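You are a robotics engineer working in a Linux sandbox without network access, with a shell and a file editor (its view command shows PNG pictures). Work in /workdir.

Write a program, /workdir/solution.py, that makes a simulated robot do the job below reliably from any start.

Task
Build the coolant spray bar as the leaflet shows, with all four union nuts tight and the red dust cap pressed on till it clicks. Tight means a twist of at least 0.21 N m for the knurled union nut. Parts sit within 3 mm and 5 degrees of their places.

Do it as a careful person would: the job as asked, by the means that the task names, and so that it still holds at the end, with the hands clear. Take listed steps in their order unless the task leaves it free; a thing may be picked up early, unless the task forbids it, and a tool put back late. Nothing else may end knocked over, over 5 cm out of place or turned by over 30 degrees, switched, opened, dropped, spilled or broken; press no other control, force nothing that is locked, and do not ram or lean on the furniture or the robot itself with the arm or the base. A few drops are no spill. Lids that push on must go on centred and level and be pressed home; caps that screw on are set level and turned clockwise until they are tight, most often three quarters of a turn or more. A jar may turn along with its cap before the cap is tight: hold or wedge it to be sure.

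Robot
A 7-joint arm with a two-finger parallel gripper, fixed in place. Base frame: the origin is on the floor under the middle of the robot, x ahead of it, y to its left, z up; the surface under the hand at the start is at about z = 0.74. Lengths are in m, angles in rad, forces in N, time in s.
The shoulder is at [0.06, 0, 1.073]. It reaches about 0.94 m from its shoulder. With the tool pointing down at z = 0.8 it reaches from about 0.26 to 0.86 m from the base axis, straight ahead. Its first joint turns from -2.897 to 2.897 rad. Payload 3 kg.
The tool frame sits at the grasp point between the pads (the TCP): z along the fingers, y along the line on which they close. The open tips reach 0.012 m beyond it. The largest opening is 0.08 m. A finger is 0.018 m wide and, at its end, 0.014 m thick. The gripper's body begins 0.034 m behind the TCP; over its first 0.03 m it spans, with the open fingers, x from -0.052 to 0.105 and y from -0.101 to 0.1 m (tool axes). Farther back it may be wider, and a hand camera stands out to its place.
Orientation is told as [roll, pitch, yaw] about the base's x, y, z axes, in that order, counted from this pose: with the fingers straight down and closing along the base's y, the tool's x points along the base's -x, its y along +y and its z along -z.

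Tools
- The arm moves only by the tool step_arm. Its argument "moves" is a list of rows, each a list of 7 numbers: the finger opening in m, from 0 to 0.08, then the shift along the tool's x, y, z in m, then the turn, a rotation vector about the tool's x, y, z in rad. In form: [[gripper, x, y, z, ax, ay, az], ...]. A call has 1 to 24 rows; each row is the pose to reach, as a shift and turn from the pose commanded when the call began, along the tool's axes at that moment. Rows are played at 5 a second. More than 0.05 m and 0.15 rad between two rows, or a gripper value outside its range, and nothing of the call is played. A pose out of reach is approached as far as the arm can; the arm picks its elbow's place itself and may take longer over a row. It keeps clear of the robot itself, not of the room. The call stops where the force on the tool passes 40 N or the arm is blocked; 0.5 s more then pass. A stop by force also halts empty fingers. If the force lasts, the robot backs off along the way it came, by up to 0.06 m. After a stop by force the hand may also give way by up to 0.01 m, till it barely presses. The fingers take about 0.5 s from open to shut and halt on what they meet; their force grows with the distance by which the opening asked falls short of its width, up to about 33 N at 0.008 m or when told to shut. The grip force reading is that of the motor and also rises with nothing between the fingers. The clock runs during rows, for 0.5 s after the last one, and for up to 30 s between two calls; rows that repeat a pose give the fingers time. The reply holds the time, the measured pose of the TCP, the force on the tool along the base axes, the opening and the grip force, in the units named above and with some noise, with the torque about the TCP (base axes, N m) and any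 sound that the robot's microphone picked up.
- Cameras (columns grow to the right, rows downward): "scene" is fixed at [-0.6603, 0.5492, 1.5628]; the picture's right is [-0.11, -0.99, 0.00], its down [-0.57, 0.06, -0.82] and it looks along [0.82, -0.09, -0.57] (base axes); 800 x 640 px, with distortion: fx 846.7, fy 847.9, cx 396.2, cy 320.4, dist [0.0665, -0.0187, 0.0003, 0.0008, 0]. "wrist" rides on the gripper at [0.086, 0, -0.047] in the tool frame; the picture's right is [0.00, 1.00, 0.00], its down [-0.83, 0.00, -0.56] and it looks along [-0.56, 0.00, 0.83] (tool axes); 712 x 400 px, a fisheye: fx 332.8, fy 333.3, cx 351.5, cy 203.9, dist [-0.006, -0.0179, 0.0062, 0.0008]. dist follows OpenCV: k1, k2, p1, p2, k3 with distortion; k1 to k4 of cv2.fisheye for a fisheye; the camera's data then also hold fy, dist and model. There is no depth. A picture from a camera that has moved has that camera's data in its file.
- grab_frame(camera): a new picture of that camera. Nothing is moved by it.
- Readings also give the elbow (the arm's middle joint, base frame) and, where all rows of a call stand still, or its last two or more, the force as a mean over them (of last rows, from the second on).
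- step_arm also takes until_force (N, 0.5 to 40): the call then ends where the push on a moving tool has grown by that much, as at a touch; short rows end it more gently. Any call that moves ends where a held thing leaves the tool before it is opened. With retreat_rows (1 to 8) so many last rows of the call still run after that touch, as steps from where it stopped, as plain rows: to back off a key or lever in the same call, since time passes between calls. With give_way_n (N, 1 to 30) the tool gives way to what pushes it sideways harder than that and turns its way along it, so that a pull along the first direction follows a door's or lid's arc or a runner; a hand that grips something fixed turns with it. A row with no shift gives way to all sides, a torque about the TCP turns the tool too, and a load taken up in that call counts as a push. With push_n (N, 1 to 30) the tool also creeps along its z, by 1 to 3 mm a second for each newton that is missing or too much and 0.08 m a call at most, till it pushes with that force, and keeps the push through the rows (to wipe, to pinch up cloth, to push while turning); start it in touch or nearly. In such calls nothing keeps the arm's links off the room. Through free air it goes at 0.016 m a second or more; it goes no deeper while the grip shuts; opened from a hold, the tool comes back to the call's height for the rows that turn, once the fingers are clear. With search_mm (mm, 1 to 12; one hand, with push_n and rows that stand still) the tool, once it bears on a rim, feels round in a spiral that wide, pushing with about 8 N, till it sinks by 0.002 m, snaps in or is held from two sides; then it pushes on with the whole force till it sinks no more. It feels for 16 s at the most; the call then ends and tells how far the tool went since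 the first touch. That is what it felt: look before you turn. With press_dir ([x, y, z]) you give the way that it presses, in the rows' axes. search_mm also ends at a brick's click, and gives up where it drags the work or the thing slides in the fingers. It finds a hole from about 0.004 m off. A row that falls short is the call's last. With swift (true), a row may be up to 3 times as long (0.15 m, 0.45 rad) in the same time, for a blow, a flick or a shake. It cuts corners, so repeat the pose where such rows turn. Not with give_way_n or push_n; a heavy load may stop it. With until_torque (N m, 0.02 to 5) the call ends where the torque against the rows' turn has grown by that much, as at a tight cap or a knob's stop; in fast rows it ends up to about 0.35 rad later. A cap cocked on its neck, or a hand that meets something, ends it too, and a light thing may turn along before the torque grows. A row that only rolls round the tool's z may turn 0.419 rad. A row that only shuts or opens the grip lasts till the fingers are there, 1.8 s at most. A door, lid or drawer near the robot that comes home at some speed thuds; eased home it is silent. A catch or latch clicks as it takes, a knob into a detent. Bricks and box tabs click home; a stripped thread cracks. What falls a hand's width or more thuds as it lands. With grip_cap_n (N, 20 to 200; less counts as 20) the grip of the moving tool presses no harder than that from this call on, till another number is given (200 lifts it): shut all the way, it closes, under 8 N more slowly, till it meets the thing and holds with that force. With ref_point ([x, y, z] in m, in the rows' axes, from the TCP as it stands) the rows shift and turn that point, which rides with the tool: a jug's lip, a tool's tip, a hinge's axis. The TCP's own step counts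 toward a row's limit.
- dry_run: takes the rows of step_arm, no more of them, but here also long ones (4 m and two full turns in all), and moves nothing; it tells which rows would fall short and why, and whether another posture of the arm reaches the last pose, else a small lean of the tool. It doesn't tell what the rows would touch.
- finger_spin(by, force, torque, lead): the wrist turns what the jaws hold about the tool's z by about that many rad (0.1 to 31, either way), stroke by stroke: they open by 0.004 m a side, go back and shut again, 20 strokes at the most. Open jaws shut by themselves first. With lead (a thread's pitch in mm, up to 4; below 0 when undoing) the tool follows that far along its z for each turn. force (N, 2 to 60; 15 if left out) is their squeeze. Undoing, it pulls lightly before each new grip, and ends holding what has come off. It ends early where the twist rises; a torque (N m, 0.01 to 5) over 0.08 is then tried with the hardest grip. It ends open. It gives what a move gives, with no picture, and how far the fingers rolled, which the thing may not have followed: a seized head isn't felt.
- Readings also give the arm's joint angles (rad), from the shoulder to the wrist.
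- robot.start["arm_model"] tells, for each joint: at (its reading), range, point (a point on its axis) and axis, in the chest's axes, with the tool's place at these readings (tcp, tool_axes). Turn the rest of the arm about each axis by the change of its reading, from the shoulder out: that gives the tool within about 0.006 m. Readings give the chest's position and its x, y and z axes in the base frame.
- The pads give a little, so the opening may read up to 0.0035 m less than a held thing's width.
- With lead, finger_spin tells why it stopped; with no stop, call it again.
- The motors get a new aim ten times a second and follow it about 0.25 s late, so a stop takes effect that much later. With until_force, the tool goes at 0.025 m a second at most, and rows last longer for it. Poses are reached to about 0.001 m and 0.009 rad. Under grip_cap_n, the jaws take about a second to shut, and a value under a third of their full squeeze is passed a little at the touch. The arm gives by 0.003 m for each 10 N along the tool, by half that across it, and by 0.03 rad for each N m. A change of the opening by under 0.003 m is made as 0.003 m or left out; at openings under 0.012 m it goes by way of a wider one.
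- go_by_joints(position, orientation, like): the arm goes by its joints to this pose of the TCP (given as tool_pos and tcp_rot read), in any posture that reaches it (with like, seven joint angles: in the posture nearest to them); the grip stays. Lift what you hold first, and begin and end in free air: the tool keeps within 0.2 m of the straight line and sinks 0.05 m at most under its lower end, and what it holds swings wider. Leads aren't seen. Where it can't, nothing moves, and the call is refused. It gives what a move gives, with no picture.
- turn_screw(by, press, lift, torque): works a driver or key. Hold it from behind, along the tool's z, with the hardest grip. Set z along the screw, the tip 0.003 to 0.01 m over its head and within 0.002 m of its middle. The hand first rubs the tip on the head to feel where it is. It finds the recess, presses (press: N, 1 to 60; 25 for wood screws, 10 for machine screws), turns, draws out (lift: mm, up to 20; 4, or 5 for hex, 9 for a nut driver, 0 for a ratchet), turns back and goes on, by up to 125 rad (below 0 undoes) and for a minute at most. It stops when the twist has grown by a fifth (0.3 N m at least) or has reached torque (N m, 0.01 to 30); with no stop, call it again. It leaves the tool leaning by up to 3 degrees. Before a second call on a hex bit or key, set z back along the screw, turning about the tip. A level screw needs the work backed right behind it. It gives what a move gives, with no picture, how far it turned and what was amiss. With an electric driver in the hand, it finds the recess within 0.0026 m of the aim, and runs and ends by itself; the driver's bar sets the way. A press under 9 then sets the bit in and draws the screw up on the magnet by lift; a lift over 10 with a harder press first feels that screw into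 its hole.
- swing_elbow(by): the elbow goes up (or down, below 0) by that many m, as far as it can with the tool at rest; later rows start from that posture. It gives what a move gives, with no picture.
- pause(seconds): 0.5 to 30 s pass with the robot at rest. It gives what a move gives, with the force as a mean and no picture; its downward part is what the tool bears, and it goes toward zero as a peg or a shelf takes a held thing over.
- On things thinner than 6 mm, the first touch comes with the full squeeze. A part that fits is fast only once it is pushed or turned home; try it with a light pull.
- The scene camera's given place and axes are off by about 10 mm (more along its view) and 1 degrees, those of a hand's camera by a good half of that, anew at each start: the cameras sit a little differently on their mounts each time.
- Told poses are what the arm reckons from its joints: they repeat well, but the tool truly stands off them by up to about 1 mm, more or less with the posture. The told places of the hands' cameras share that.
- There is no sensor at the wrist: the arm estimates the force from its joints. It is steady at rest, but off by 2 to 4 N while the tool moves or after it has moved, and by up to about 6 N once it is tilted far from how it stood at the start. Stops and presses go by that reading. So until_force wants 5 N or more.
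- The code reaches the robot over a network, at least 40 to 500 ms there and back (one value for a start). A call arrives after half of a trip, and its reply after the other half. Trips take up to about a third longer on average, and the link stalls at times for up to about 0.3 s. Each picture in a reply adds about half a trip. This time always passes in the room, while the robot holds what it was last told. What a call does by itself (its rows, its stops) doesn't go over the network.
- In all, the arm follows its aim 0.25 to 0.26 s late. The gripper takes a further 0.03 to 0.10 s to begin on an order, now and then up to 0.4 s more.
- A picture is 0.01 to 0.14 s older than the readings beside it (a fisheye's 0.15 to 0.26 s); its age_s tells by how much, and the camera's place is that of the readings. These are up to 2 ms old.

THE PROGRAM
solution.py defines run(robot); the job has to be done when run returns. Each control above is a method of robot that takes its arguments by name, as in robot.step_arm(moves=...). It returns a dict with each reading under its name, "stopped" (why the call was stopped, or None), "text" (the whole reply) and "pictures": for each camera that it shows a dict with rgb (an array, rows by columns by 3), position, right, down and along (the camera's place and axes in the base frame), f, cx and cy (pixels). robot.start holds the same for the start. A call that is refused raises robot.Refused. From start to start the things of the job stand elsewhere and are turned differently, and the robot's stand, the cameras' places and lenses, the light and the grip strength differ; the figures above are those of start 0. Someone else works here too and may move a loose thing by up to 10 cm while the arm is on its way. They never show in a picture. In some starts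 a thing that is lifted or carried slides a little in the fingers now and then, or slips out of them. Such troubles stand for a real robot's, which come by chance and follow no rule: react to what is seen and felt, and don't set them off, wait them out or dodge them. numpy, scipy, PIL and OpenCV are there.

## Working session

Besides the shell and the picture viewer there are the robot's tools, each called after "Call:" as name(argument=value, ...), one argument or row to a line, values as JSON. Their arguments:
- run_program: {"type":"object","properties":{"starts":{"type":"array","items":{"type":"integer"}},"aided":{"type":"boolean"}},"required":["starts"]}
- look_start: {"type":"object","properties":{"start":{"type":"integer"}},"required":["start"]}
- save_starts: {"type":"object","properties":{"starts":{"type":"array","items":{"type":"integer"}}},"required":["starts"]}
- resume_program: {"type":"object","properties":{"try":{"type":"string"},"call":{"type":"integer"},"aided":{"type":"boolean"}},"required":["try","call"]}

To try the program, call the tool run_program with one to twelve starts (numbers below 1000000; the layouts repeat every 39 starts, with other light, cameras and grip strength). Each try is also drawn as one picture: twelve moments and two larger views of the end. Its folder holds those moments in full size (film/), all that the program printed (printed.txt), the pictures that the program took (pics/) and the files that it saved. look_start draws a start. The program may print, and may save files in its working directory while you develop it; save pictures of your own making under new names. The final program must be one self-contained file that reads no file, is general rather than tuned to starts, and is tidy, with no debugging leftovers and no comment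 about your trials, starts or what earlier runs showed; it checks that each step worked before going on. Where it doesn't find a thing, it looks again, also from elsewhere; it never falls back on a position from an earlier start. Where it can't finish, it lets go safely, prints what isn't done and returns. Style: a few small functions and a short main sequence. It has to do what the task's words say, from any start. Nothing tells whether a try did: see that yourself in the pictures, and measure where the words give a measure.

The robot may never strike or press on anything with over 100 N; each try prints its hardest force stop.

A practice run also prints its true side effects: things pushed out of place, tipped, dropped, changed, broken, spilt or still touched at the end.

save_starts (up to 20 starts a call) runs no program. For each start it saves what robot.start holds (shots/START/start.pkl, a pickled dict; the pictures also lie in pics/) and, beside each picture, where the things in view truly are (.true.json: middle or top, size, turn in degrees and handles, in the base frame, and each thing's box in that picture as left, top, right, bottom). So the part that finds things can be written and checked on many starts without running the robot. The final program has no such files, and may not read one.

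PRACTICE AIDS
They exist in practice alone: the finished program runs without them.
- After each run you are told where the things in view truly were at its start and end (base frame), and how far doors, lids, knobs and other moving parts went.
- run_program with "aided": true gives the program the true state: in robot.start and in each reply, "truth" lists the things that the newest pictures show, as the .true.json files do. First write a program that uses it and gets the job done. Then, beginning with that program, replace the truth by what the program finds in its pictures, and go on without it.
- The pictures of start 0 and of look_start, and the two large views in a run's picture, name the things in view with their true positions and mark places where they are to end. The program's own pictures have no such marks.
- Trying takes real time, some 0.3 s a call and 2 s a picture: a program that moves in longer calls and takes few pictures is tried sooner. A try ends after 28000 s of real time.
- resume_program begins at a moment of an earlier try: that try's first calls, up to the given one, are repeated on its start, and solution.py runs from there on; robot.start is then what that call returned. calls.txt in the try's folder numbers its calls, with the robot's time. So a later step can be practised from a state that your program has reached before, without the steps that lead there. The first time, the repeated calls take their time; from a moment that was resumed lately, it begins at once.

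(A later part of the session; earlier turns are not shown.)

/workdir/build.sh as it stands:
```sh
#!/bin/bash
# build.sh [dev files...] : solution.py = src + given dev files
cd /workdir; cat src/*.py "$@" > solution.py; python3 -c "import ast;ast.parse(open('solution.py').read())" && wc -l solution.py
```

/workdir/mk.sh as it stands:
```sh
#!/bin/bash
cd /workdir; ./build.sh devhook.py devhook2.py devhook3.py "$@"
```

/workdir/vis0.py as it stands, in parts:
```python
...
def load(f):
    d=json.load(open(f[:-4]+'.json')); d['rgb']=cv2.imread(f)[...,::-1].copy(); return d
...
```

Call:
run_program(
  starts=[100,101,102,103,104,105,106,107,108,109,110,111],
  aided=false,
)

```text
start 100: the program ran to its end; ended at 2104 s after 1082 calls; force stops 0; side effects: none; picture: runs/051_start100/film.png
truly, at the start (base frame, m): spray bar body middle [0.542, 0.394, 0.766], turned 74.0 degrees; white check valve middle [0.345, 0.41, 0.751], turned -116.0 degrees; steel hose tail middle [0.4, 0.654, 0.776], turned 130.0 degrees; blue strainer middle [0.353, 0.47, 0.751], turned 147.0 degrees; brass spray jet middle [0.493, 0.482, 0.747], turned 179.0 degrees; blue strainer middle [0.284, 0.538, 0.751], turned -2.0 degrees; brass spray jet middle [0.484, 0.569, 0.767], turned -84.0 degrees; blue strainer middle [0.425, 0.422, 0.748], turned 11.0 degrees; brass spray jet middle [0.357, 0.697, 0.767], turned -91.0 degrees; knurled union nut middle [0.608, 0.211, 0.769], turned -58.0 degrees; knurled union nut middle [0.668, 0.108, 0.769], turned -177.0 degrees; knurled union nut middle [0.754, 0.383, 0.751], turned 117.0 degrees; knurled union nut middle [0.711, 0.177, 0.769], turned 144.0 degrees; red dust cap middle [0.739, 0.062, 0.767],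 turned -126.0 degrees; black parts board middle [0.723, 0.162, 0.749], turned -49.0 degrees
truly, at the end (base frame, m): spray bar body middle [0.542, 0.394, 0.766], turned 74.0 degrees; steel hose tail middle [0.517, 0.31, 0.819], turned 171.0 degrees; brass spray jet middle [0.566, 0.479, 0.81], turned 135.0 degrees; brass spray jet middle [0.55, 0.425, 0.81], turned -76.0 degrees; brass spray jet middle [0.535, 0.371, 0.81], turned -134.0 degrees; knurled union nut middle [0.566, 0.479, 0.795], turned -86.0 degrees; knurled union nut middle [0.55, 0.425, 0.795], turned 156.0 degrees; knurled union nut middle [0.535, 0.371, 0.795], turned 91.0 degrees; knurled union nut middle [0.517, 0.31, 0.795], turned 117.0 degrees; red dust cap middle [0.517, 0.31, 0.834], turned -127.0 degrees; black parts board middle [0.723, 0.162, 0.749], turned -49.0 degrees; black parts board middle [0.396, 0.608, 0.749], turned -45.0 degrees
port 1: the tail is not seated

start 101: the program ran to its end; ended at 2552 s after 1201 calls; force stops 0; side effects: none; picture: runs/051_start101/film.png
truly, at the start (base frame, m): spray bar body middle [0.607, 0.535, 0.766], turned 9.0 degrees; white check valve middle [0.318, 0.601, 0.751], turned 11.0 degrees; steel hose tail middle [0.4, 0.725, 0.776], turned 130.0 degrees; blue strainer middle [0.256, 0.631, 0.751], turned 172.0 degrees; brass spray jet middle [0.442, 0.682, 0.767], turned 59.0 degrees; blue strainer middle [0.391, 0.511, 0.748], turned -43.0 degrees; brass spray jet middle [0.441, 0.499, 0.747], turned -89.0 degrees; blue strainer middle [0.227, 0.689, 0.751], turned 63.0 degrees; brass spray jet middle [0.357, 0.767, 0.767], turned -91.0 degrees; knurled union nut middle [0.686, 0.245, 0.769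], turned -47.0 degrees; knurled union nut middle [0.768, 0.078, 0.769], turned -37.0 degrees; knurled union nut middle [0.74, 0.463, 0.751], turned 7.0 degrees; knurled union nut middle [0.781, 0.209, 0.769], turned 161.0 degrees; red dust cap middle [0.733, 0.19, 0.767], turned 123.0 degrees; black parts board middle [0.396, 0.679, 0.749], turned -45.0 degrees
truly, at the end (base frame, m): spray bar body middle [0.589, 0.493, 0.766], turned -14.0 degrees; steel hose tail middle [0.504, 0.515, 0.819], turned 102.0 degrees; brass spray jet middle [0.619, 0.485, 0.81], turned 146.0 degrees; brass spray jet middle [0.674, 0.472, 0.81], turned -67.0 degrees; brass spray jet middle [0.566, 0.5, 0.81], turned -168.0 degrees; knurled union nut middle [0.674, 0.471, 0.795], turned -76.0 degrees; knurled union nut middle [0.62, 0.485, 0.795], turned -65.0 degrees; knurled union nut middle [0.503, 0.515, 0.795], turned -82.0 degrees; knurled union nut middle [0.565, 0.499, 0.795], turned 134.0 degrees; red dust cap middle [0.504, 0.515, 0.835], turned 154.0 degrees; black parts board middle [0.396, 0.679, 0.749], turned -45.0 degrees; spray bar leaflet middle [0.783, 0.745, 0.873], turned -54.0 degrees
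port 3: the jet is not seated
port 3: the fingers missed the jet

start 102: the program ran to its end; ended at 1896 s after 944 calls; force stops 0; side effects: none; picture: runs/051_start102/film.png
truly, at the start (base frame, m): spray bar body middle [0.783, -0.083, 0.766], turned -90.0 degrees; white check valve middle [0.625, 0.048, 0.751], turned -40.0 degrees; steel hose tail middle [0.795, 0.23, 0.776], turned 85.0 degrees; blue strainer middle [0.709, 0.047, 0.748], turned 53.0 degrees; brass spray jet middle [0.626, 0.188, 0.752], turned -46.0 degrees; blue strainer middle [0.623, 0.236, 0.751], turned 128.0 degrees; brass spray jet middle [0.639, 0.286, 0.752], turned -152.0 degrees; blue strainer middle [0.64, 0.328, 0.748], turned -95.0 degrees; brass spray jet middle [0.795, 0.29, 0.767], turned -136.0 degrees; knurled union nut middle [0.64, -0.193, 0.755], turned 3.0 degrees; knurled union nut middle [0.655, -0.46, 0.769], turned 72.0 degrees; knurled union nut middle [0.854, -0.204, 0.751], turned 176.0 degrees; knurled union nut middle [0.74, -0.431, 0.769], turned 26.0 degrees; red dust cap middle [0.757, -0.362, 0.767], turned -37.0 degrees; black parts board middle [0.697, -0.353, 0.749], turned -89.0 degrees
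truly, at the end (base frame, m): spray bar body middle [0.783, -0.082, 0.766], turned -90.0 degrees; steel hose tail middle [0.784, 0.006, 0.819], turned 35.0 degrees; brass spray jet middle [0.783, -0.169, 0.81], turned -82.0 degrees; brass spray jet middle [0.783, -0.058, 0.81], turned 127.0 degrees; brass spray jet middle [0.783, -0.114, 0.81], turned -154.0 degrees; knurled union nut middle [0.783, -0.17, 0.795], turned -178.0 degrees; knurled union nut middle [0.784, 0.006, 0.795], turned 50.0 degrees; knurled union nut middle [0.783, -0.058, 0.795], turned -57.0 degrees; knurled union nut middle [0.783, -0.114, 0.795], turned -13.0 degrees; red dust cap middle [0.784, 0.006, 0.834], turned -37.0 degrees; spray bar leaflet middle [1.036, 0.004, 0.873], turned -79.0 degrees; black parts board middle [0.76, 0.2, 0.749], turned -90.0 degrees; black parts board middle [0.697, -0.353, 0.749], turned -89.0 degrees

start 103: the program ran to its end; ended at 2322 s after 1100 calls; force stops 0; side effects: none; picture: runs/051_start103/film.png
truly, at the start (base frame, m): spray bar body middle [0.603, 0.442, 0.766], turned -106.0 degrees; white check valve middle [0.293, 0.621, 0.751], turned 115.0 degrees; steel hose tail middle [0.431, 0.7, 0.776], turned 133.0 degrees; blue strainer middle [0.519, 0.523, 0.748], turned -1.0 degrees; brass spray jet middle [0.433, 0.456, 0.752], turned -113.0 degrees; blue strainer middle [0.251, 0.649, 0.748], turned 156.0 degrees; brass spray jet middle [0.329, 0.572, 0.752], turned 72.0 degrees; blue strainer middle [0.348, 0.529, 0.751], turned -16.0 degrees; brass spray jet middle [0.387, 0.74, 0.767], turned -88.0 degrees; knurled union nut middle [0.655, 0.154, 0.758], turned -11.0 degrees; knurled union nut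 middle [0.931, 0.105, 0.751], turned -166.0 degrees; knurled union nut middle [0.7, 0.277, 0.769], turned -68.0 degrees; knurled union nut middle [0.848, 0.181, 0.769], turned -22.0 degrees; red dust cap middle [0.717, 0.193, 0.767], turned 13.0 degrees; black parts board middle [0.775, 0.194, 0.749], turned -50.0 degrees
truly, at the end (base frame, m): spray bar body middle [0.602, 0.442, 0.766], turned -106.0 degrees; steel hose tail middle [0.627, 0.526, 0.819], turned -46.0 degrees; brass spray jet middle [0.593, 0.411, 0.81], turned -119.0 degrees; brass spray jet middle [0.609, 0.465, 0.81], turned 68.0 degrees; brass spray jet middle [0.578, 0.358, 0.81], turned -84.0 degrees; knurled union nut middle [0.578, 0.358, 0.795], turned 69.0 degrees; knurled union nut middle [0.593, 0.411, 0.795], turned -175.0 degrees; knurled union nut middle [0.627, 0.527, 0.795], turned -88.0 degrees; knurled union nut middle [0.609, 0.465, 0.795], turned -61.0 degrees; red dust cap middle [0.627, 0.526, 0.834], turned 10.0 degrees; spray bar leaflet middle [0.759, 0.679, 0.873], turned -47.0 degrees; black parts board middle [0.43, 0.654, 0.749], turned -42.0 degrees; black parts board middle [0.775, 0.194, 0.749], turned -50.0 degrees
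port 1: the tail is not seated
port 1: the fingers missed the tail

start 104: the program ran to its end; ended at 2449 s after 1056 calls; force stops 0; side effects: none; picture: runs/051_start104/film.png
truly, at the start (base frame, m): spray bar body middle [0.5, 0.517, 0.766], turned 50.0 degrees; white check valve middle [0.319, 0.58, 0.751], turned -13.0 degrees; steel hose tail middle [0.279, 0.627, 0.761], turned -43.0 degrees; blue strainer middle [0.363, 0.527, 0.748], turned -54.0 degrees; brass spray jet middle [0.407, 0.718, 0.767], turned 59.0 degrees; blue strainer middle [0.207, 0.708, 0.751], turned -6.0 degrees; brass spray jet middle [0.424, 0.552, 0.747], turned -132.0 degrees; blue strainer middle [0.251, 0.648, 0.748], turned 135.0 degrees; brass spray jet middle [0.258, 0.828, 0.747], turned -1.0 degrees; knurled union nut middle [0.649, 0.323, 0.769], turned -151.0 degrees; knurled union nut middle [0.686, 0.183, 0.769], turned 178.0 degrees; knurled union nut middle [0.722, 0.407, 0.769], turned -133.0 degrees; knurled union nut middle [0.82, 0.209, 0.769], turned -115.0 degrees; red dust cap middle [0.682, 0.292, 0.767], turned 177.0 degrees; black parts board middle [0.361, 0.714, 0.749], turned -45.0 degrees
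truly, at the end (base frame, m): spray bar body middle [0.499, 0.518, 0.766], turned 50.0 degrees; steel hose tail middle [0.442, 0.451, 0.819], turned -139.0 degrees; brass spray jet middle [0.483, 0.5, 0.81], turned 39.0 degrees; brass spray jet middle [0.519, 0.543, 0.81], turned 28.0 degrees; brass spray jet middle [0.555, 0.586, 0.81], turned 95.0 degrees; knurled union nut middle [0.483, 0.5, 0.795], turned 169.0 degrees; knurled union nut middle [0.519, 0.543, 0.795], turned 137.0 degrees; knurled union nut middle [0.442, 0.451, 0.795], turned -164.0 degrees; knurled union nut middle [0.555, 0.586, 0.795], turned -142.0 degrees; red dust cap middle [0.442, 0.451, 0.834], turned -173.0 degrees; black parts board middle [0.361, 0.714, 0.749], turned -45.0 degrees; black parts board middle [0.712, 0.278, 0.749], turned -61.0 degrees; spray bar leaflet middle [0.774, 0.701, 0.873], turned -62.0 degrees

start 105: the program ran to its end; ended at 1968 s after 1025 calls; force stops 2, the hardest at 40 N; side effects: none; picture: runs/051_start105/film.png
truly, at the start (base frame, m): spray bar body middle [0.479, 0.362, 0.766], turned -169.0 degrees; white check valve middle [0.347, 0.419, 0.751], turned -58.0 degrees; steel hose tail middle [0.218, 0.486, 0.761], turned -177.0 degrees; blue strainer middle [0.417, 0.5, 0.751], turned -155.0 degrees; brass spray jet middle [0.24, 0.427, 0.752], turned -75.0 degrees; blue strainer middle [0.194, 0.605, 0.756], turned 88.0 degrees; brass spray jet middle [0.378, 0.534, 0.767], turned -84.0 degrees; blue strainer middle [0.28, 0.52, 0.756], turned -10.0 degrees; brass spray jet middle [0.298, 0.375, 0.752], turned 43.0 degrees; knurled union nut middle [0.597, 0.108, 0.769], turned 23.0 degrees; knurled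 union nut middle [0.717, 0.148, 0.769], turned 152.0 degrees; knurled union nut middle [0.719, 0.323, 0.751], turned -95.0 degrees; knurled union nut middle [0.689, 0.012, 0.769], turned 16.0 degrees; red dust cap middle [0.787, 0.076, 0.767], turned 165.0 degrees; black parts board middle [0.687, 0.117, 0.749], turned -42.0 degrees
truly, at the end (base frame, m): spray bar body middle [0.478, 0.363, 0.766], turned -169.0 degrees; steel hose tail middle [0.565, 0.38, 0.819], turned 85.0 degrees; brass spray jet middle [0.392, 0.346, 0.81], turned -80.0 degrees; brass spray jet middle [0.447, 0.357, 0.81], turned -82.0 degrees; brass spray jet middle [0.502, 0.368, 0.81], turned 37.0 degrees; knurled union nut middle [0.502, 0.367, 0.795], turned -3.0 degrees; knurled union nut middle [0.447, 0.357, 0.795], turned 126.0 degrees; knurled union nut middle [0.392, 0.346, 0.795], turned -121.0 degrees; knurled union nut middle [0.565, 0.38, 0.795], turned -8.0 degrees; red dust cap middle [0.565, 0.38, 0.834], turned 166.0 degrees; spray bar leaflet middle [0.782, 0.543, 0.873], turned -58.0 degrees; black parts board middle [0.687, 0.117, 0.749], turned -42.0 degrees; black parts board middle [0.29, 0.574, 0.749], turned -45.0 degrees
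port 3: the arm was stopped: stopped in row 4: the held thing left the tool; the commanded pose is now the measured one

start 106: the program ran to its end; ended at 2815 s after 1419 calls; force stops 1, the hardest at 40 N; side effects: none; picture: runs/051_start106/film.png
truly, at the start (base frame, m): spray bar body middle [0.283, 0.564, 0.766], turned -157.0 degrees; white check valve middle [0.016, 0.585, 0.751], turned -65.0 degrees; steel hose tail middle [0.081, 0.76, 0.776], turned 130.0 degrees; blue strainer middle [0.133, 0.55, 0.748], turned 92.0 degrees; brass spray jet middle [0.165, 0.575, 0.747], turned 27.0 degrees; blue strainer middle [-0.021, 0.634, 0.751], turned -18.0 degrees; brass spray jet middle [0.166, 0.675, 0.767], turned -84.0 degrees; blue strainer middle [0.065, 0.533, 0.751], turned 107.0 degrees; brass spray jet middle [0.039, 0.803, 0.767], turned -91.0 degrees; knurled union nut middle [0.368, 0.343, 0.769], turned -179.0 degrees; knurled union nut middle [0.531, 0.195, 0.769], turned -140.0 degrees; knurled union nut middle [0.361, 0.459, 0.751], turned 166.0 degrees; knurled union nut middle [0.623, 0.314, 0.769], turned -130.0 degrees; red dust cap middle [0.413, 0.256, 0.749], turned -77.0 degrees; black parts board middle [0.486, 0.337, 0.749], turned -37.0 degrees; spray bar leaflet middle [0.515, 0.733, 0.873], turned -42.0 degrees
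truly, at the end (base frame, m): spray bar body middle [0.284, 0.563, 0.766], turned -157.0 degrees; steel hose tail middle [0.364, 0.598, 0.819], turned 136.0 degrees; brass spray jet middle [0.255, 0.551, 0.81], turned -152.0 degrees; brass spray jet middle [0.306, 0.573, 0.81], turned -178.0 degrees; brass spray jet middle [0.203, 0.528, 0.81], turned -144.0 degrees; knurled union nut middle [0.254, 0.55, 0.795], turned 157.0 degrees; knurled union nut middle [0.364, 0.598, 0.795], turned -160.0 degrees; knurled union nut middle [0.203, 0.528, 0.795], turned -36.0 degrees; knurled union nut middle [0.306, 0.573, 0.795], turned -153.0 degrees; red dust cap middle [0.364, 0.598, 0.834], turned -47.0 degrees; spray bar leaflet middle [0.515, 0.733, 0.873], turned -42.0 degrees; black parts board middle [0.486, 0.337, 0.749], turned -37.0 degrees; black parts board middle [0.078, 0.715, 0.749], turned -45.0 degrees
port 3: the jet is not seated
port 3: the jet is not seated

start 107: the program ran to its end; ended at 2199 s after 1172 calls; force stops 0; side effects: none; picture: runs/051_start107/film.png
truly, at the start (base frame, m): spray bar body middle [0.557, 0.358, 0.766], turned 25.0 degrees; white check valve middle [0.31, 0.461, 0.751], turned 26.0 degrees; steel hose tail middle [0.178, 0.58, 0.761], turned -55.0 degrees; blue strainer middle [0.216, 0.531, 0.751], turned -99.0 degrees; brass spray jet middle [0.477, 0.483, 0.752], turned 124.0 degrees; blue strainer middle [0.337, 0.413, 0.751], turned -175.0 degrees; brass spray jet middle [0.279, 0.486, 0.752], turned 93.0 degrees; blue strainer middle [0.308, 0.562, 0.756], turned -67.0 degrees; brass spray jet middle [0.322, 0.661, 0.767], turned -91.0 degrees; knurled union nut middle [0.718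, 0.221, 0.769], turned -108.0 degrees; knurled union nut middle [0.849, 0.226, 0.769], turned -137.0 degrees; knurled union nut middle [0.644, 0.312, 0.755], turned -123.0 degrees; knurled union nut middle [0.846, 0.107, 0.769], turned -32.0 degrees; red dust cap middle [0.888, 0.066, 0.749], turned 48.0 degrees; black parts board middle [0.361, 0.573, 0.749], turned -45.0 degrees
truly, at the end (base frame, m): spray bar body middle [0.556, 0.358, 0.766], turned 25.0 degrees; steel hose tail middle [0.477, 0.321, 0.819], turned -44.0 degrees; brass spray jet middle [0.585, 0.372, 0.81], turned 117.0 degrees; brass spray jet middle [0.534, 0.348, 0.81], turned 148.0 degrees; brass spray jet middle [0.635, 0.396, 0.81], turned 164.0 degrees; knurled union nut middle [0.585, 0.372, 0.795], turned -124.0 degrees; knurled union nut middle [0.477, 0.321, 0.795], turned -166.0 degrees; knurled union nut middle [0.636, 0.396, 0.795], turned -32.0 degrees; knurled union nut middle [0.534, 0.348, 0.795], turned -62.0 degrees; red dust cap middle [0.477, 0.321, 0.834], turned -28.0 degrees; black parts board middle [0.361, 0.573, 0.749], turned -45.0 degrees; black parts board middle [0.773, 0.214, 0.749], turned -33.0 degrees; spray bar leaflet middle [0.828, 0.503, 0.873], turned -44.0 degrees
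port 1: the arm was stopped: stopped in row 21: the held thing left the tool; the commanded pose is now the measured one
port 3: the jet is not seated

start 108: the program ran to its end; ended at 2551 s after 1325 calls; force stops 0; side effects: none; picture: runs/051_start108/film.png
truly, at the start (base frame, m): spray bar body middle [0.501, 0.396, 0.766], turned -170.0 degrees; white check valve middle [0.366, 0.443, 0.751], turned 30.0 degrees; steel hose tail middle [0.279, 0.633, 0.776], turned 130.0 degrees; blue strainer middle [0.185, 0.504, 0.751], turned 101.0 degrees; brass spray jet middle [0.102, 0.573, 0.752], turned 140.0 degrees; blue strainer middle [0.229, 0.44, 0.751], turned -103.0 degrees; brass spray jet middle [0.364, 0.548, 0.767], turned -84.0 degrees; blue strainer middle [0.223, 0.576, 0.756], turned -67.0 degrees; brass spray jet middle [0.39, 0.484, 0.752], turned 2.0 degrees; knurled union nut middle [0.572, 0.283, 0.755], turned 23.0 degrees; knurled union nut middle [0.753, 0.196, 0.769], turned -79.0 degrees; knurled union nut middle [0.72, 0.291, 0.769], turned -98.0 degrees; knurled union nut middle [0.728, 0.119, 0.769], turned 113.0 degrees; red dust cap middle [0.782, 0.083, 0.767], turned -171.0 degrees; black parts board middle [0.694, 0.165, 0.749], turned -66.0 degrees
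truly, at the end (base frame, m): spray bar body middle [0.501, 0.396, 0.766], turned -170.0 degrees; steel hose tail middle [0.587, 0.412, 0.819], turned 125.0 degrees; brass spray jet middle [0.414, 0.38, 0.81], turned 136.0 degrees; brass spray jet middle [0.469, 0.39, 0.81], turned -90.0 degrees; brass spray jet middle [0.525, 0.4, 0.81], turned -3.0 degrees; knurled union nut middle [0.414, 0.38, 0.795], turned 33.0 degrees; knurled union nut middle [0.524, 0.4, 0.795], turned -104.0 degrees; knurled union nut middle [0.469, 0.39, 0.795], turned -121.0 degrees; knurled union nut middle [0.587, 0.412, 0.795], turned 89.0 degrees; red dust cap middle [0.587, 0.411, 0.835], turned -158.0 degrees; spray bar leaflet middle [0.655, 0.63, 0.873], turned -37.0 degrees; black parts board middle [0.694, 0.165, 0.749], turned -66.0 degrees; black parts board middle [0.276, 0.587, 0.749], turned -45.0 degrees
port 2: the arm was stopped: stopped in row 3: the held thing left the tool; the commanded pose is now the measured one
port 4: the arm was stopped: stopped in row 19: the held thing left the tool; the commanded pose is now the measured one
port 2: the nut did not come up
port 1: the arm was stopped: stopped in row 5: the held thing left the tool; the commanded pose is now the measured one
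port 1: the arm was stopped: stopped in row 14: the held thing left the tool; the commanded pose is now the measured one

start 109: the program ran to its end; ended at 2258 s after 991 calls; force stops 0; side effects: none; picture: runs/051_start109/film.png
truly, at the start (base frame, m): spray bar body middle [0.583, 0.297, 0.766], turned -93.0 degrees; white check valve middle [0.325, 0.429, 0.751], turned 151.0 degrees; steel hose tail middle [0.4, 0.583, 0.776], turned 130.0 degrees; blue strainer middle [0.36, 0.379, 0.751], turned -29.0 degrees; brass spray jet middle [0.226, 0.532, 0.752], turned 151.0 degrees; blue strainer middle [0.301, 0.569, 0.756], turned 88.0 degrees; brass spray jet middle [0.439, 0.356, 0.747], turned -91.0 degrees; blue strainer middle [0.343, 0.527, 0.756], turned -67.0 degrees; brass spray jet middle [0.3, 0.465, 0.752], turned 175.0 degrees; knurled union nut middle [0.688, 0.167, 0.769], turned -113.0 degrees; knurled union nut middle [0.859, 0.088, 0.769], turned 60.0 degrees; knurled union nut middle [0.81, 0.297, 0.751], turned -103.0 degrees; knurled union nut middle [0.721, 0.025, 0.751], turned -27.0 degrees; red dust cap middle [0.799, 0.099, 0.767], turned 70.0 degrees; black parts board middle [0.396, 0.537, 0.749], turned -45.0 degrees
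truly, at the end (base frame, m): spray bar body middle [0.582, 0.297, 0.766], turned -93.0 degrees; steel hose tail middle [0.587, 0.385, 0.819], turned 125.0 degrees; brass spray jet middle [0.58, 0.265, 0.81], turned -169.0 degrees; brass spray jet middle [0.578, 0.209, 0.81], turned -73.0 degrees; brass spray jet middle [0.583, 0.321, 0.81], turned -125.0 degrees; knurled union nut middle [0.58, 0.265, 0.795], turned -140.0 degrees; knurled union nut middle [0.583, 0.321, 0.795], turned 4.0 degrees; knurled union nut middle [0.578, 0.209, 0.795], turned -69.0 degrees; knurled union nut middle [0.586, 0.385, 0.795], turned -37.0 degrees; red dust cap middle [0.587, 0.385, 0.834], turned 69.0 degrees; spray bar leaflet middle [0.742, 0.628, 0.873], turned -34.0 degrees; black parts board middle [0.396, 0.537, 0.749], turned -45.0 degrees; black parts board middle [0.794, 0.146, 0.749], turned -46.0 degrees

start 110: the program ran to its end; ended at 2255 s after 1022 calls; force stops 0; side effects: none; picture: runs/051_start110/film.png
truly, at the start (base frame, m): spray bar body middle [0.469, 0.331, 0.766], turned -159.0 degrees; white check valve middle [0.266, 0.404, 0.751], turned 43.0 degrees; steel hose tail middle [0.122, 0.583, 0.761], turned 56.0 degrees; blue strainer middle [0.224, 0.447, 0.751], turned -14.0 degrees; brass spray jet middle [0.204, 0.499, 0.752], turned -20.0 degrees; blue strainer middle [0.313, 0.396, 0.751], turned 134.0 degrees; brass spray jet middle [0.378, 0.534, 0.767], turned -84.0 degrees; blue strainer middle [0.205, 0.71, 0.748], turned -115.0 degrees; brass spray jet middle [0.251, 0.661, 0.767], turned -91.0 degrees; knurled union nut middle [0.57, 0.141, 0.769], turned -160.0 degrees; knurled union nut middle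 [0.656, 0.196, 0.769], turned 135.0 degrees; knurled union nut middle [0.682, 0.371, 0.751], turned -158.0 degrees; knurled union nut middle [0.725, 0.177, 0.769], turned 97.0 degrees; red dust cap middle [0.81, 0.038, 0.748], turned 80.0 degrees; black parts board middle [0.29, 0.573, 0.749], turned -45.0 degrees; spray bar leaflet middle [0.742, 0.57, 0.873], turned -48.0 degrees
truly, at the end (base frame, m): spray bar body middle [0.468, 0.332, 0.766], turned -160.0 degrees; steel hose tail middle [0.55, 0.363, 0.819], turned -40.0 degrees; brass spray jet middle [0.438, 0.321, 0.81], turned 52.0 degrees; brass spray jet middle [0.49, 0.341, 0.81], turned -89.0 degrees; brass spray jet middle [0.385, 0.301, 0.81], turned -81.0 degrees; knurled union nut middle [0.49, 0.34, 0.795], turned 175.0 degrees; knurled union nut middle [0.438, 0.321, 0.795], turned 112.0 degrees; knurled union nut middle [0.385, 0.301, 0.795], turned -173.0 degrees; knurled union nut middle [0.55, 0.363, 0.795], turned 73.0 degrees; red dust cap middle [0.551, 0.363, 0.835], turned 168.0 degrees; spray bar leaflet middle [0.742, 0.57, 0.873], turned -48.0 degrees; black parts board middle [0.669, 0.169, 0.749], turned -41.0 degrees; black parts board middle [0.291, 0.572, 0.749], turned -45.0 degrees
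port 4: the arm was stopped: stopped in row 4: the held thing left the tool; the commanded pose is now the measured one

start 111: the program ran to its end; ended at 2274 s after 936 calls; force stops 0; side effects: none; picture: runs/051_start111/film.png
truly, at the start (base frame, m): spray bar body middle [0.449, 0.433, 0.766], turned -147.0 degrees; white check valve middle [0.126, 0.554, 0.751], turned 38.0 degrees; steel hose tail middle [0.099, 0.575, 0.747], turned -41.0 degrees; blue strainer middle [0.048, 0.64, 0.748], turned -48.0 degrees; brass spray jet middle [0.265, 0.647, 0.767], turned 59.0 degrees; blue strainer middle [0.27, 0.483, 0.748], turned -170.0 degrees; brass spray jet middle [0.34, 0.566, 0.752], turned -124.0 degrees; blue strainer middle [0.166, 0.633, 0.756], turned -67.0 degrees; brass spray jet middle [0.195, 0.501, 0.752], turned 133.0 degrees; knurled union nut middle [0.546, 0.217, 0.769], turned -154.0 degrees; knurled union nut middle [0.606, 0.203, 0.769], turned -137.0 degrees; knurled union nut middle [0.465, 0.265, 0.755], turned 64.0 degrees; knurled union nut middle [0.757, 0.154, 0.751], turned 101.0 degrees; red dust cap middle [0.653, 0.264, 0.767], turned -77.0 degrees; black parts board middle [0.613, 0.209, 0.749], turned -26.0 degrees
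truly, at the end (base frame, m): spray bar body middle [0.448, 0.434, 0.766], turned -146.0 degrees; steel hose tail middle [0.521, 0.482, 0.819], turned -172.0 degrees; brass spray jet middle [0.467, 0.447, 0.81], turned 25.0 degrees; brass spray jet middle [0.421, 0.416, 0.81], turned 51.0 degrees; brass spray jet middle [0.375, 0.385, 0.81], turned 53.0 degrees; knurled union nut middle [0.421, 0.416, 0.795], turned -175.0 degrees; knurled union nut middle [0.468, 0.447, 0.795], turned -158.0 degrees; knurled union nut middle [0.374, 0.385, 0.795], turned 39.0 degrees; knurled union nut middle [0.521, 0.482, 0.795], turned 80.0 degrees; red dust cap middle [0.521, 0.482, 0.834], turned -77.0 degrees; spray bar leaflet middle [0.649, 0.678, 0.873], turned -33.0 degrees; black parts board middle [0.613, 0.209, 0.749], turned -26.0 degrees; black parts board middle [0.219, 0.643, 0.749], turned -45.0 degrees
```

```bash
cd /workdir; cp solution.py tmp/solution_v051.py; cp -r src tmp/src_v051; ls runs/051_start105; head -5 runs/051_start105/calls.txt | cut -c1-300; for s in 105 106; do echo == $s; grep -n -i "force\b.*pass\|40 N\|blocked" runs/051_start$s/calls.txt | cut -c1-260 | head; done; cut -d' ' -f3- runs/051_start105/calls.txt | sed 's/[0-9.]\+/N/g' | sort | uniq -c | sort -rn | head -20 | cut -c1-200
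```

```text
calls.txt
film
film.png
pics
printed.txt
solution.py
1 0.8 s step_arm
2 2.2 s step_arm
3 4.8 s step_arm
4 5.8 s pause
5 5.9 s grab_frame
== 105
== 106
    766 s step_arm
    124 s pause
    124 s grab_frame
     11 s swing_elbow
```

View /workdir/runs/051_start105/film.png

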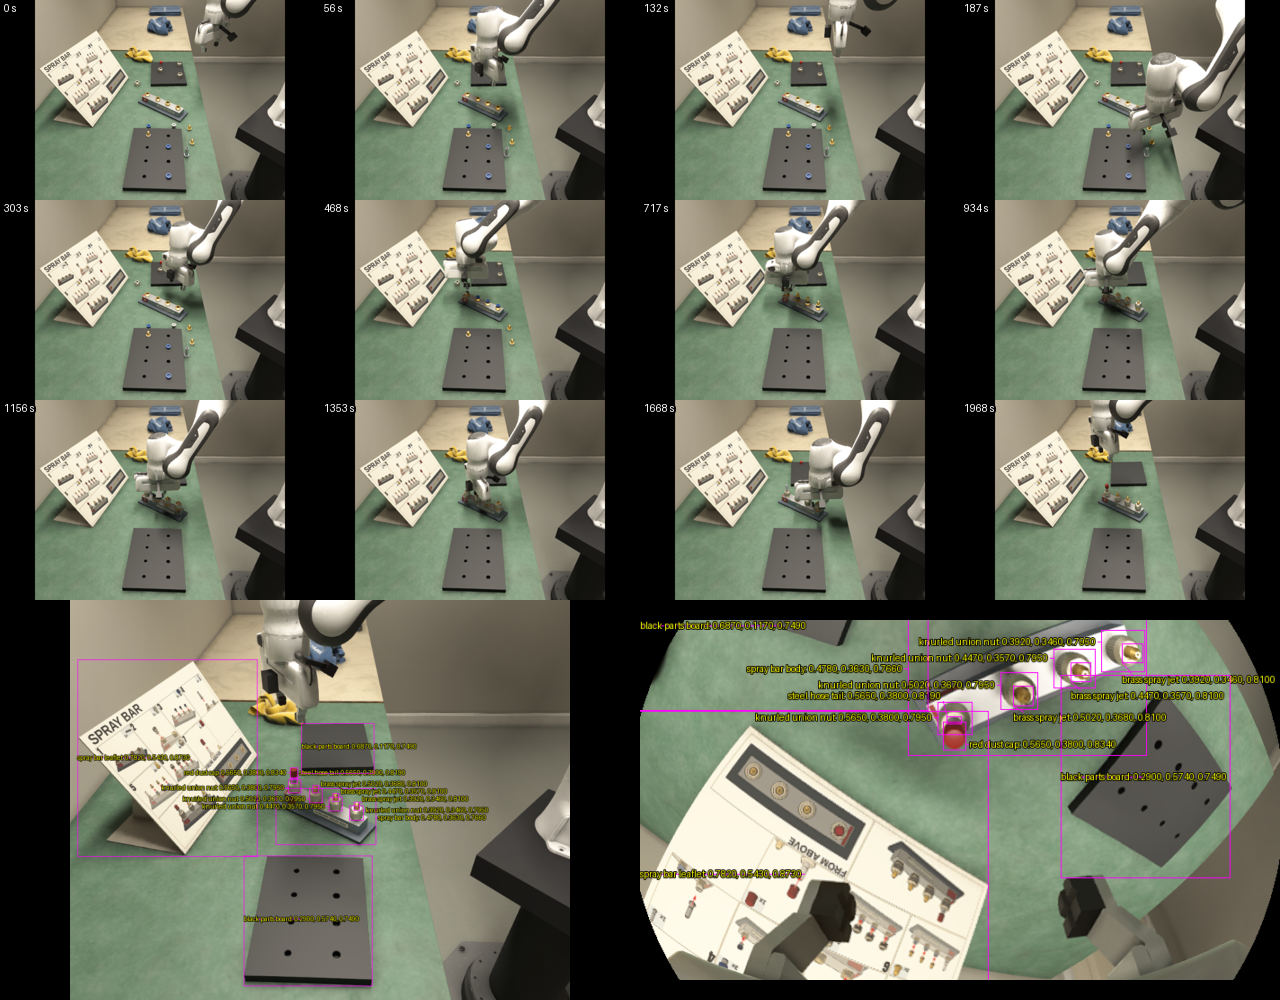

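```bash
cd /workdir; cat > tmp/t37.py <<'E'
import sys,json,glob,os,numpy as np
d=sys.argv[1]; C=[l.split() for l in open(d+'/calls.txt')]; t=[0]+[float(c[1]) for c in C]
P={int(os.path.basename(f).split('_')[0]):f for f in glob.glob(d+'/pics/*_wrist.json')}
K=sorted(P)[1:]; k=0; seg=[]; first=1
for i,c in enumerate(C):
    if c[3]=='grab_frame':
        j=json.load(open(P[K[k]])); k+=1
        if len(seg)>=6 and len(seg)<45: print(first,int(t[first]),' '.join(seg),'->',np.round(j['position'],2).tolist())
        seg=[]; first=i+2
    elif c[3]!='pause': seg.append(('E' if c[3][1]=='w' else '')+'%.1f'%(t[i+1]-t[i]))
print(first,seg)
E
python3 tmp/t37.py runs/051_start105 | cut -c1-200; grep -rn "passed\|40 N" runs/04[2578]_*/log.txt runs/050_*/log.txt | cut -c1-250 | head
```

```text
172 308 1.4 1.0 3.0 1.5 1.2 1.4 4.0 3.8 -> [0.48, 0.38, 0.88]
191 341 1.4 3.0 1.6 1.2 1.3 3.6 3.6 -> [0.42, 0.37, 0.89]
200 358 1.1 1.0 0.9 1.0 1.0 1.0 2.7 1.0 1.6 -> [0.42, 0.37, 0.9]
214 375 1.4 1.0 2.8 1.6 1.1 1.4 3.2 3.2 -> [0.36, 0.36, 0.88]
224 392 1.2 0.9 1.0 1.0 1.2 0.9 2.1 1.3 2.8 1.1 1.6 -> [0.36, 0.36, 0.89]
240 413 1.2 1.0 2.8 1.6 1.1 1.4 4.3 4.1 -> [0.31, 0.35, 0.88]
250 432 1.1 0.9 1.0 1.0 1.8 1.2 2.6 0.8 1.0 1.6 -> [0.31, 0.35, 0.89]
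265 451 1.4 3.0 1.4 1.2 1.3 4.5 4.4 -> [0.51, 0.43, 0.91]
274 469 1.1 1.0 1.0 1.0 0.9 1.0 1.8 1.1 1.6 -> [0.51, 0.43, 0.92]
288 487 1.4 1.0 3.4 1.3 1.2 1.4 3.2 3.2 -> [0.44, 0.43, 0.89]
307 515 1.4 2.6 1.6 1.2 1.3 1.1 1.6 3.1 -> [0.37, 0.38, 0.93]
377 615 1.5 1.0 0.9 1.0 1.0 1.0 2.5 1.4 1.2 1.4 4.8 -> [0.51, 0.3, 0.88]
400 647 1.8 3.4 1.6 1.2 1.3 4.3 4.0 -> [0.45, 0.29, 0.88]
409 665 1.1 1.0 1.0 0.9 2.3 1.1 1.6 -> [0.45, 0.29, 0.9]
425 685 1.2 1.0 1.0 2.3 1.6 1.2 1.4 5.2 5.0 -> [0.63, 0.32, 0.92]
436 706 1.1 1.0 1.0 0.9 1.0 1.0 5.4 1.9 1.2 1.5 -> [0.62, 0.32, 0.89]
456 734 1.2 2.4 1.4 1.1 1.4 4.3 4.2 -> [0.48, 0.28, 0.9]
465 751 1.1 1.0 0.9 1.0 1.0 1.0 4.9 1.2 1.5 -> [0.48, 0.29, 0.89]
481 772 1.3 2.2 1.5 1.2 1.4 4.1 4.0 -> [0.43, 0.28, 0.9]
502 807 1.3 1.0 3.2 1.5 1.2 1.4 4.8 4.2 -> [0.37, 0.26, 0.9]
512 827 1.1 1.0 1.0 4.9 1.1 1.6 -> [0.37, 0.26, 0.89]
989 1912 1.4 2.6 1.6 1.1 1.4 4.6 4.2 -> [0.54, 0.3, 0.92]
998 1930 1.1 1.1 0.9 1.0 1.0 1.0 2.2 1.1 1.6 -> [0.54, 0.3, 0.93]
1012 1948 4.1 1.8 1.7 1.8 1.8 1.7 1.8 1.8 2.2 1.4 -> [0.54, 0.3, 0.96]
1024 ['1.1', '1.3']
```

```bash
cd /workdir; cat > solution.py <<'E'
def run(robot):
    print(robot.start['text'][:900])
E
python3 tmp/t37.py runs/051_start106 | cut -c1-160 | head -40
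```

```text
172 335 1.6 1.0 3.1 1.6 1.3 1.5 4.5 4.5 -> [0.3, 0.54, 0.88]
191 369 1.6 3.1 1.4 1.4 1.5 4.7 4.5 -> [0.25, 0.51, 0.88]
200 388 1.2 1.1 1.0 1.1 1.0 1.1 2.9 1.2 1.7 -> [0.25, 0.51, 0.89]
214 407 1.6 1.1 3.0 1.5 1.3 1.4 3.7 3.5 -> [0.19, 0.49, 0.88]
233 442 1.4 3.7 1.4 1.3 1.5 4.2 4.1 2.9 1.4 1.1 2.0 3.2 -> [0.03, 0.62, 0.89]
253 483 1.5 1.1 1.1 2.8 1.5 1.3 1.4 3.3 3.3 E2.0 -> [0.29, 0.48, 0.8]
265 503 1.2 1.1 1.0 1.1 1.0 1.1 2.1 1.7 6.9 1.2 1.7 -> [0.29, 0.48, 0.81]
281 531 1.6 1.0 1.1 2.5 1.4 1.3 1.5 3.7 3.4 -> [0.44, 0.56, 0.89]
292 549 1.3 1.0 1.1 1.1 1.0 1.1 1.8 1.1 1.7 -> [0.44, 0.55, 0.91]
309 573 1.6 1.1 2.6 1.7 0.9 1.4 4.7 -> [0.39, 0.55, 0.88]
318 588 1.3 1.2 1.0 1.1 1.1 1.0 1.7 9.1 1.2 1.7 -> [0.39, 0.55, 0.9]
333 616 1.6 1.0 1.1 1.1 1.0 1.1 1.1 2.6 1.5 1.2 1.5 3.7 3.7 -> [0.34, 0.53, 0.88]
520 938 1.6 1.0 1.1 3.7 1.4 1.3 1.5 4.5 2.8 1.7 1.2 2.1 2.5 -> [0.21, 0.66, 0.89]
542 981 1.6 1.0 1.1 1.1 2.8 1.7 1.2 1.5 4.1 3.8 2.9 1.5 1.2 2.1 2.1 -> [0.13, 0.63, 0.89]
566 1029 1.8 1.0 2.9 1.6 1.3 1.5 3.8 3.7 E1.8 -> [0.3, 0.47, 0.79]
577 1049 1.2 1.1 1.1 1.0 1.1 1.1 2.0 1.3 9.5 0.8 1.1 1.7 -> [0.31, 0.46, 0.81]
694 1253 1.6 3.9 1.5 1.2 1.5 4.1 3.9 2.8 1.7 1.2 2.1 2.5 -> [0.09, 0.69, 0.89]
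714 1295 1.6 2.8 1.5 1.2 1.5 3.7 3.5 E1.6 -> [0.31, 0.47, 0.8]
724 1313 1.2 1.1 1.0 1.1 1.9 1.2 1.7 -> [0.31, 0.47, 0.81]
736 1334 1.6 3.6 1.5 1.3 1.4 3.1 2.8 1.5 1.3 2.0 2.4 -> [0.17, 0.56, 0.89]
758 1377 1.6 1.1 2.8 1.5 1.3 1.4 3.7 3.7 E1.1 -> [0.17, 0.53, 0.93]
782 1417 1.4 2.7 1.4 1.3 1.5 5.1 4.7 -> [0.45, 0.6, 0.92]
791 1436 1.3 1.0 1.1 1.0 1.1 1.1 5.4 1.9 1.3 1.7 -> [0.45, 0.6, 0.89]
808 1462 1.4 1.0 1.1 1.1 1.0 1.1 2.4 1.5 1.3 1.4 4.9 4.4 -> [0.39, 0.57, 0.9]
832 1503 1.4 1.1 2.5 1.7 1.3 1.4 3.8 3.5 -> [0.34, 0.55, 0.9]
842 1521 1.3 1.0 1.1 1.1 1.0 1.1 4.9 1.3 1.6 -> [0.34, 0.55, 0.89]
858 1548 1.4 3.6 1.7 1.3 1.4 5.1 E1.4 2.8 1.5 1.2 2.1 3.7 -> [0.5, 0.38, 0.89]
878 1588 1.4 2.4 1.5 1.3 1.4 3.4 3.0 -> [0.14, 0.47, 0.91]
887 1603 1.2 1.1 1.1 1.0 1.1 1.0 -> [0.14, 0.47, 0.9]
1381 2753 1.4 1.0 3.5 1.7 1.2 1.5 4.9 4.5 -> [0.36, 0.51, 0.93]
1391 2774 1.2 1.1 1.1 1.0 1.1 1.0 2.3 1.1 1.6 -> [0.36, 0.51, 0.94]
1405 2790 1.2 3.9 1.8 1.9 1.8 1.9 1.9 1.8 1.9 2.2 1.5 -> [0.37, 0.51, 0.96]
1418 ['1.2', '1.5']
```

Call:
resume_program(
  try="051_start105",
  call=232,
)

```text
start 105: the program ran to its end; ended at 403 s after 0 calls; force stops 0; side effects: spraybar insert is still touched; picture: runs/052_start105/film.png
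truly, at the start (base frame, m): spray bar body middle [0.479, 0.362, 0.766], turned -169.0 degrees; white check valve middle [0.347, 0.419, 0.751], turned -58.0 degrees; steel hose tail middle [0.218, 0.486, 0.761], turned -177.0 degrees; blue strainer middle [0.417, 0.5, 0.751], turned -155.0 degrees; brass spray jet middle [0.24, 0.427, 0.752], turned -75.0 degrees; blue strainer middle [0.194, 0.605, 0.756], turned 88.0 degrees; brass spray jet middle [0.378, 0.534, 0.767], turned -84.0 degrees; blue strainer middle [0.28, 0.52, 0.756], turned -10.0 degrees; brass spray jet middle [0.298, 0.375, 0.752], turned 43.0 degrees; knurled union nut middle [0.597, 0.108, 0.769], turned 23.0 degrees; knurled union nut middle [0.717, 0.148, 0.769], turned 152.0 degrees; knurled union nut middle [0.719, 0.323, 0.751], turned -95.0 degrees; knurled union nut middle [0.689, 0.012, 0.769], turned 16.0 degrees; red dust cap middle [0.787, 0.076, 0.767], turned 165.0 degrees; black parts board middle [0.687, 0.117, 0.749], turned -42.0 degrees
truly, at the end (base frame, m): spray bar body middle [0.479, 0.362, 0.766], turned -169.0 degrees; white check valve middle [0.565, 0.379, 0.79], turned 166.0 degrees; steel hose tail middle [0.218, 0.486, 0.761], turned -177.0 degrees; blue strainer middle [0.502, 0.367, 0.79], turned 69.0 degrees; brass spray jet middle [0.24, 0.427, 0.752], turned -75.0 degrees; blue strainer middle [0.194, 0.605, 0.756], turned 88.0 degrees; brass spray jet middle [0.378, 0.534, 0.767], turned -84.0 degrees; blue strainer middle [0.447, 0.356, 0.79], turned -11.0 degrees; brass spray jet middle [0.298, 0.375, 0.752], turned 43.0 degrees; knurled union nut middle [0.597, 0.108, 0.769], turned 23.0 degrees; knurled union nut middle [0.719, 0.323, 0.751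], turned -95.0 degrees; knurled union nut middle [0.689, 0.012, 0.769], turned 16.0 degrees; black parts board middle [0.29, 0.573, 0.749], turned -45.0 degrees; black parts board middle [0.687, 0.117, 0.749], turned -42.0 degrees; spray bar leaflet middle [0.782, 0.543, 0.873], turned -58.0 degrees
time_s: 403.3
tool_pos: [0.4485, 0.3562, 0.8051]
tcp_rot: [-0.003, 0.0, -0.007]
contact_force: [1.4, 1.0, 0.0]
mean force: [1.73, 0.6, 3.31]
wrist_torque: [0.09, -0.19, 0.25]
grip_width: 0.0171
grip_force: 35.8
joint angles: [0.782, 0.422, -0.037, 2.29, 0.03, 0.429, 0.73]
elbow: [0.2069, 0.1419, 1.3269]
joints allow a turn about the tool's z of: [2.094, -5.061]
the tool went since the first touch: [0.0002, -0.0001, -0.0105]
chest position: [0.0, -0.0, 1.0732]
chest axes: [[1.0, 0.0, 0.0], [0.0, 1.0, 0.0], [0.0, 0.0, 1.0]]
stopped in row 3: it sank and bears again, or is held from two sides; the commanded pose is now the measured one
```

Call:
resume_program(
  try="051_start105",
  call=231,
)

```text
start 105: the program ran to its end; ended at 400 s after 0 calls; force stops 0; side effects: spraybar insert is still touched; picture: runs/053_start105/film.png
truly, at the start (base frame, m): spray bar body middle [0.479, 0.362, 0.766], turned -169.0 degrees; white check valve middle [0.347, 0.419, 0.751], turned -58.0 degrees; steel hose tail middle [0.218, 0.486, 0.761], turned -177.0 degrees; blue strainer middle [0.417, 0.5, 0.751], turned -155.0 degrees; brass spray jet middle [0.24, 0.427, 0.752], turned -75.0 degrees; blue strainer middle [0.194, 0.605, 0.756], turned 88.0 degrees; brass spray jet middle [0.378, 0.534, 0.767], turned -84.0 degrees; blue strainer middle [0.28, 0.52, 0.756], turned -10.0 degrees; brass spray jet middle [0.298, 0.375, 0.752],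 turned 43.0 degrees; knurled union nut middle [0.597, 0.108, 0.769], turned 23.0 degrees; knurled union nut middle [0.717, 0.148, 0.769], turned 152.0 degrees; knurled union nut middle [0.719, 0.323, 0.751], turned -95.0 degrees; knurled union nut middle [0.689, 0.012, 0.769], turned 16.0 degrees; red dust cap middle [0.787, 0.076, 0.767], turned 165.0 degrees; black parts board middle [0.687, 0.117, 0.749], turned -42.0 degrees
truly, at the end (base frame, m): spray bar body middle [0.479, 0.362, 0.766], turned -169.0 degrees; white check valve middle [0.565, 0.379, 0.79], turned 166.0 degrees; steel hose tail middle [0.218, 0.486, 0.761], turned -177.0 degrees; blue strainer middle [0.502, 0.367, 0.79], turned 69.0 degrees; brass spray jet middle [0.24, 0.427, 0.752], turned -75.0 degrees; blue strainer middle [0.194, 0.605, 0.756], turned 88.0 degrees; brass spray jet middle [0.378, 0.534, 0.767], turned -84.0 degrees; blue strainer middle [0.447, 0.356, 0.801], turned -11.0 degrees; brass spray jet middle [0.298, 0.375, 0.752], turned 43.0 degrees; knurled union nut middle [0.597, 0.108, 0.769], turned 23.0 degrees; knurled union nut middle [0.717, 0.148, 0.769], turned 152.0 degrees; knurled union nut middle [0.719, 0.323, 0.751], turned -95.0 degrees; knurled union nut middle [0.689, 0.012, 0.769], turned 16.0 degrees; black parts board middle [0.29, 0.573, 0.749], turned -45.0 degrees; black parts board middle [0.687, 0.117, 0.749], turned -42.0 degrees; spray bar leaflet middle [0.782, 0.543, 0.873], turned -58.0 degrees
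time_s: 400.5
tool_pos: [0.4484, 0.3563, 0.8161]
tcp_rot: [0.0, -0.005, -0.007]
contact_force: [1.3, 1.6, 0.7]
wrist_torque: [0.02, -0.13, -0.04]
grip_width: 0.0171
grip_force: 36.3
joint angles: [0.785, 0.394, -0.038, 2.299, 0.028, 0.445, 0.731]
elbow: [0.2021, 0.137, 1.3329]
joints allow a turn about the tool's z of: [2.094, -5.061]
chest position: [0.0, -0.0, 1.0732]
chest axes: [[1.0, 0.0, 0.0], [0.0, 1.0, 0.0], [0.0, 0.0, 1.0]]
stopped in row 3: the force on the tool changed by as much as was asked; the commanded pose now lies on the row's line, as far along as the tool got
```

```bash
cd /workdir; ./mk.sh
```

```text
1840 solution.py
```

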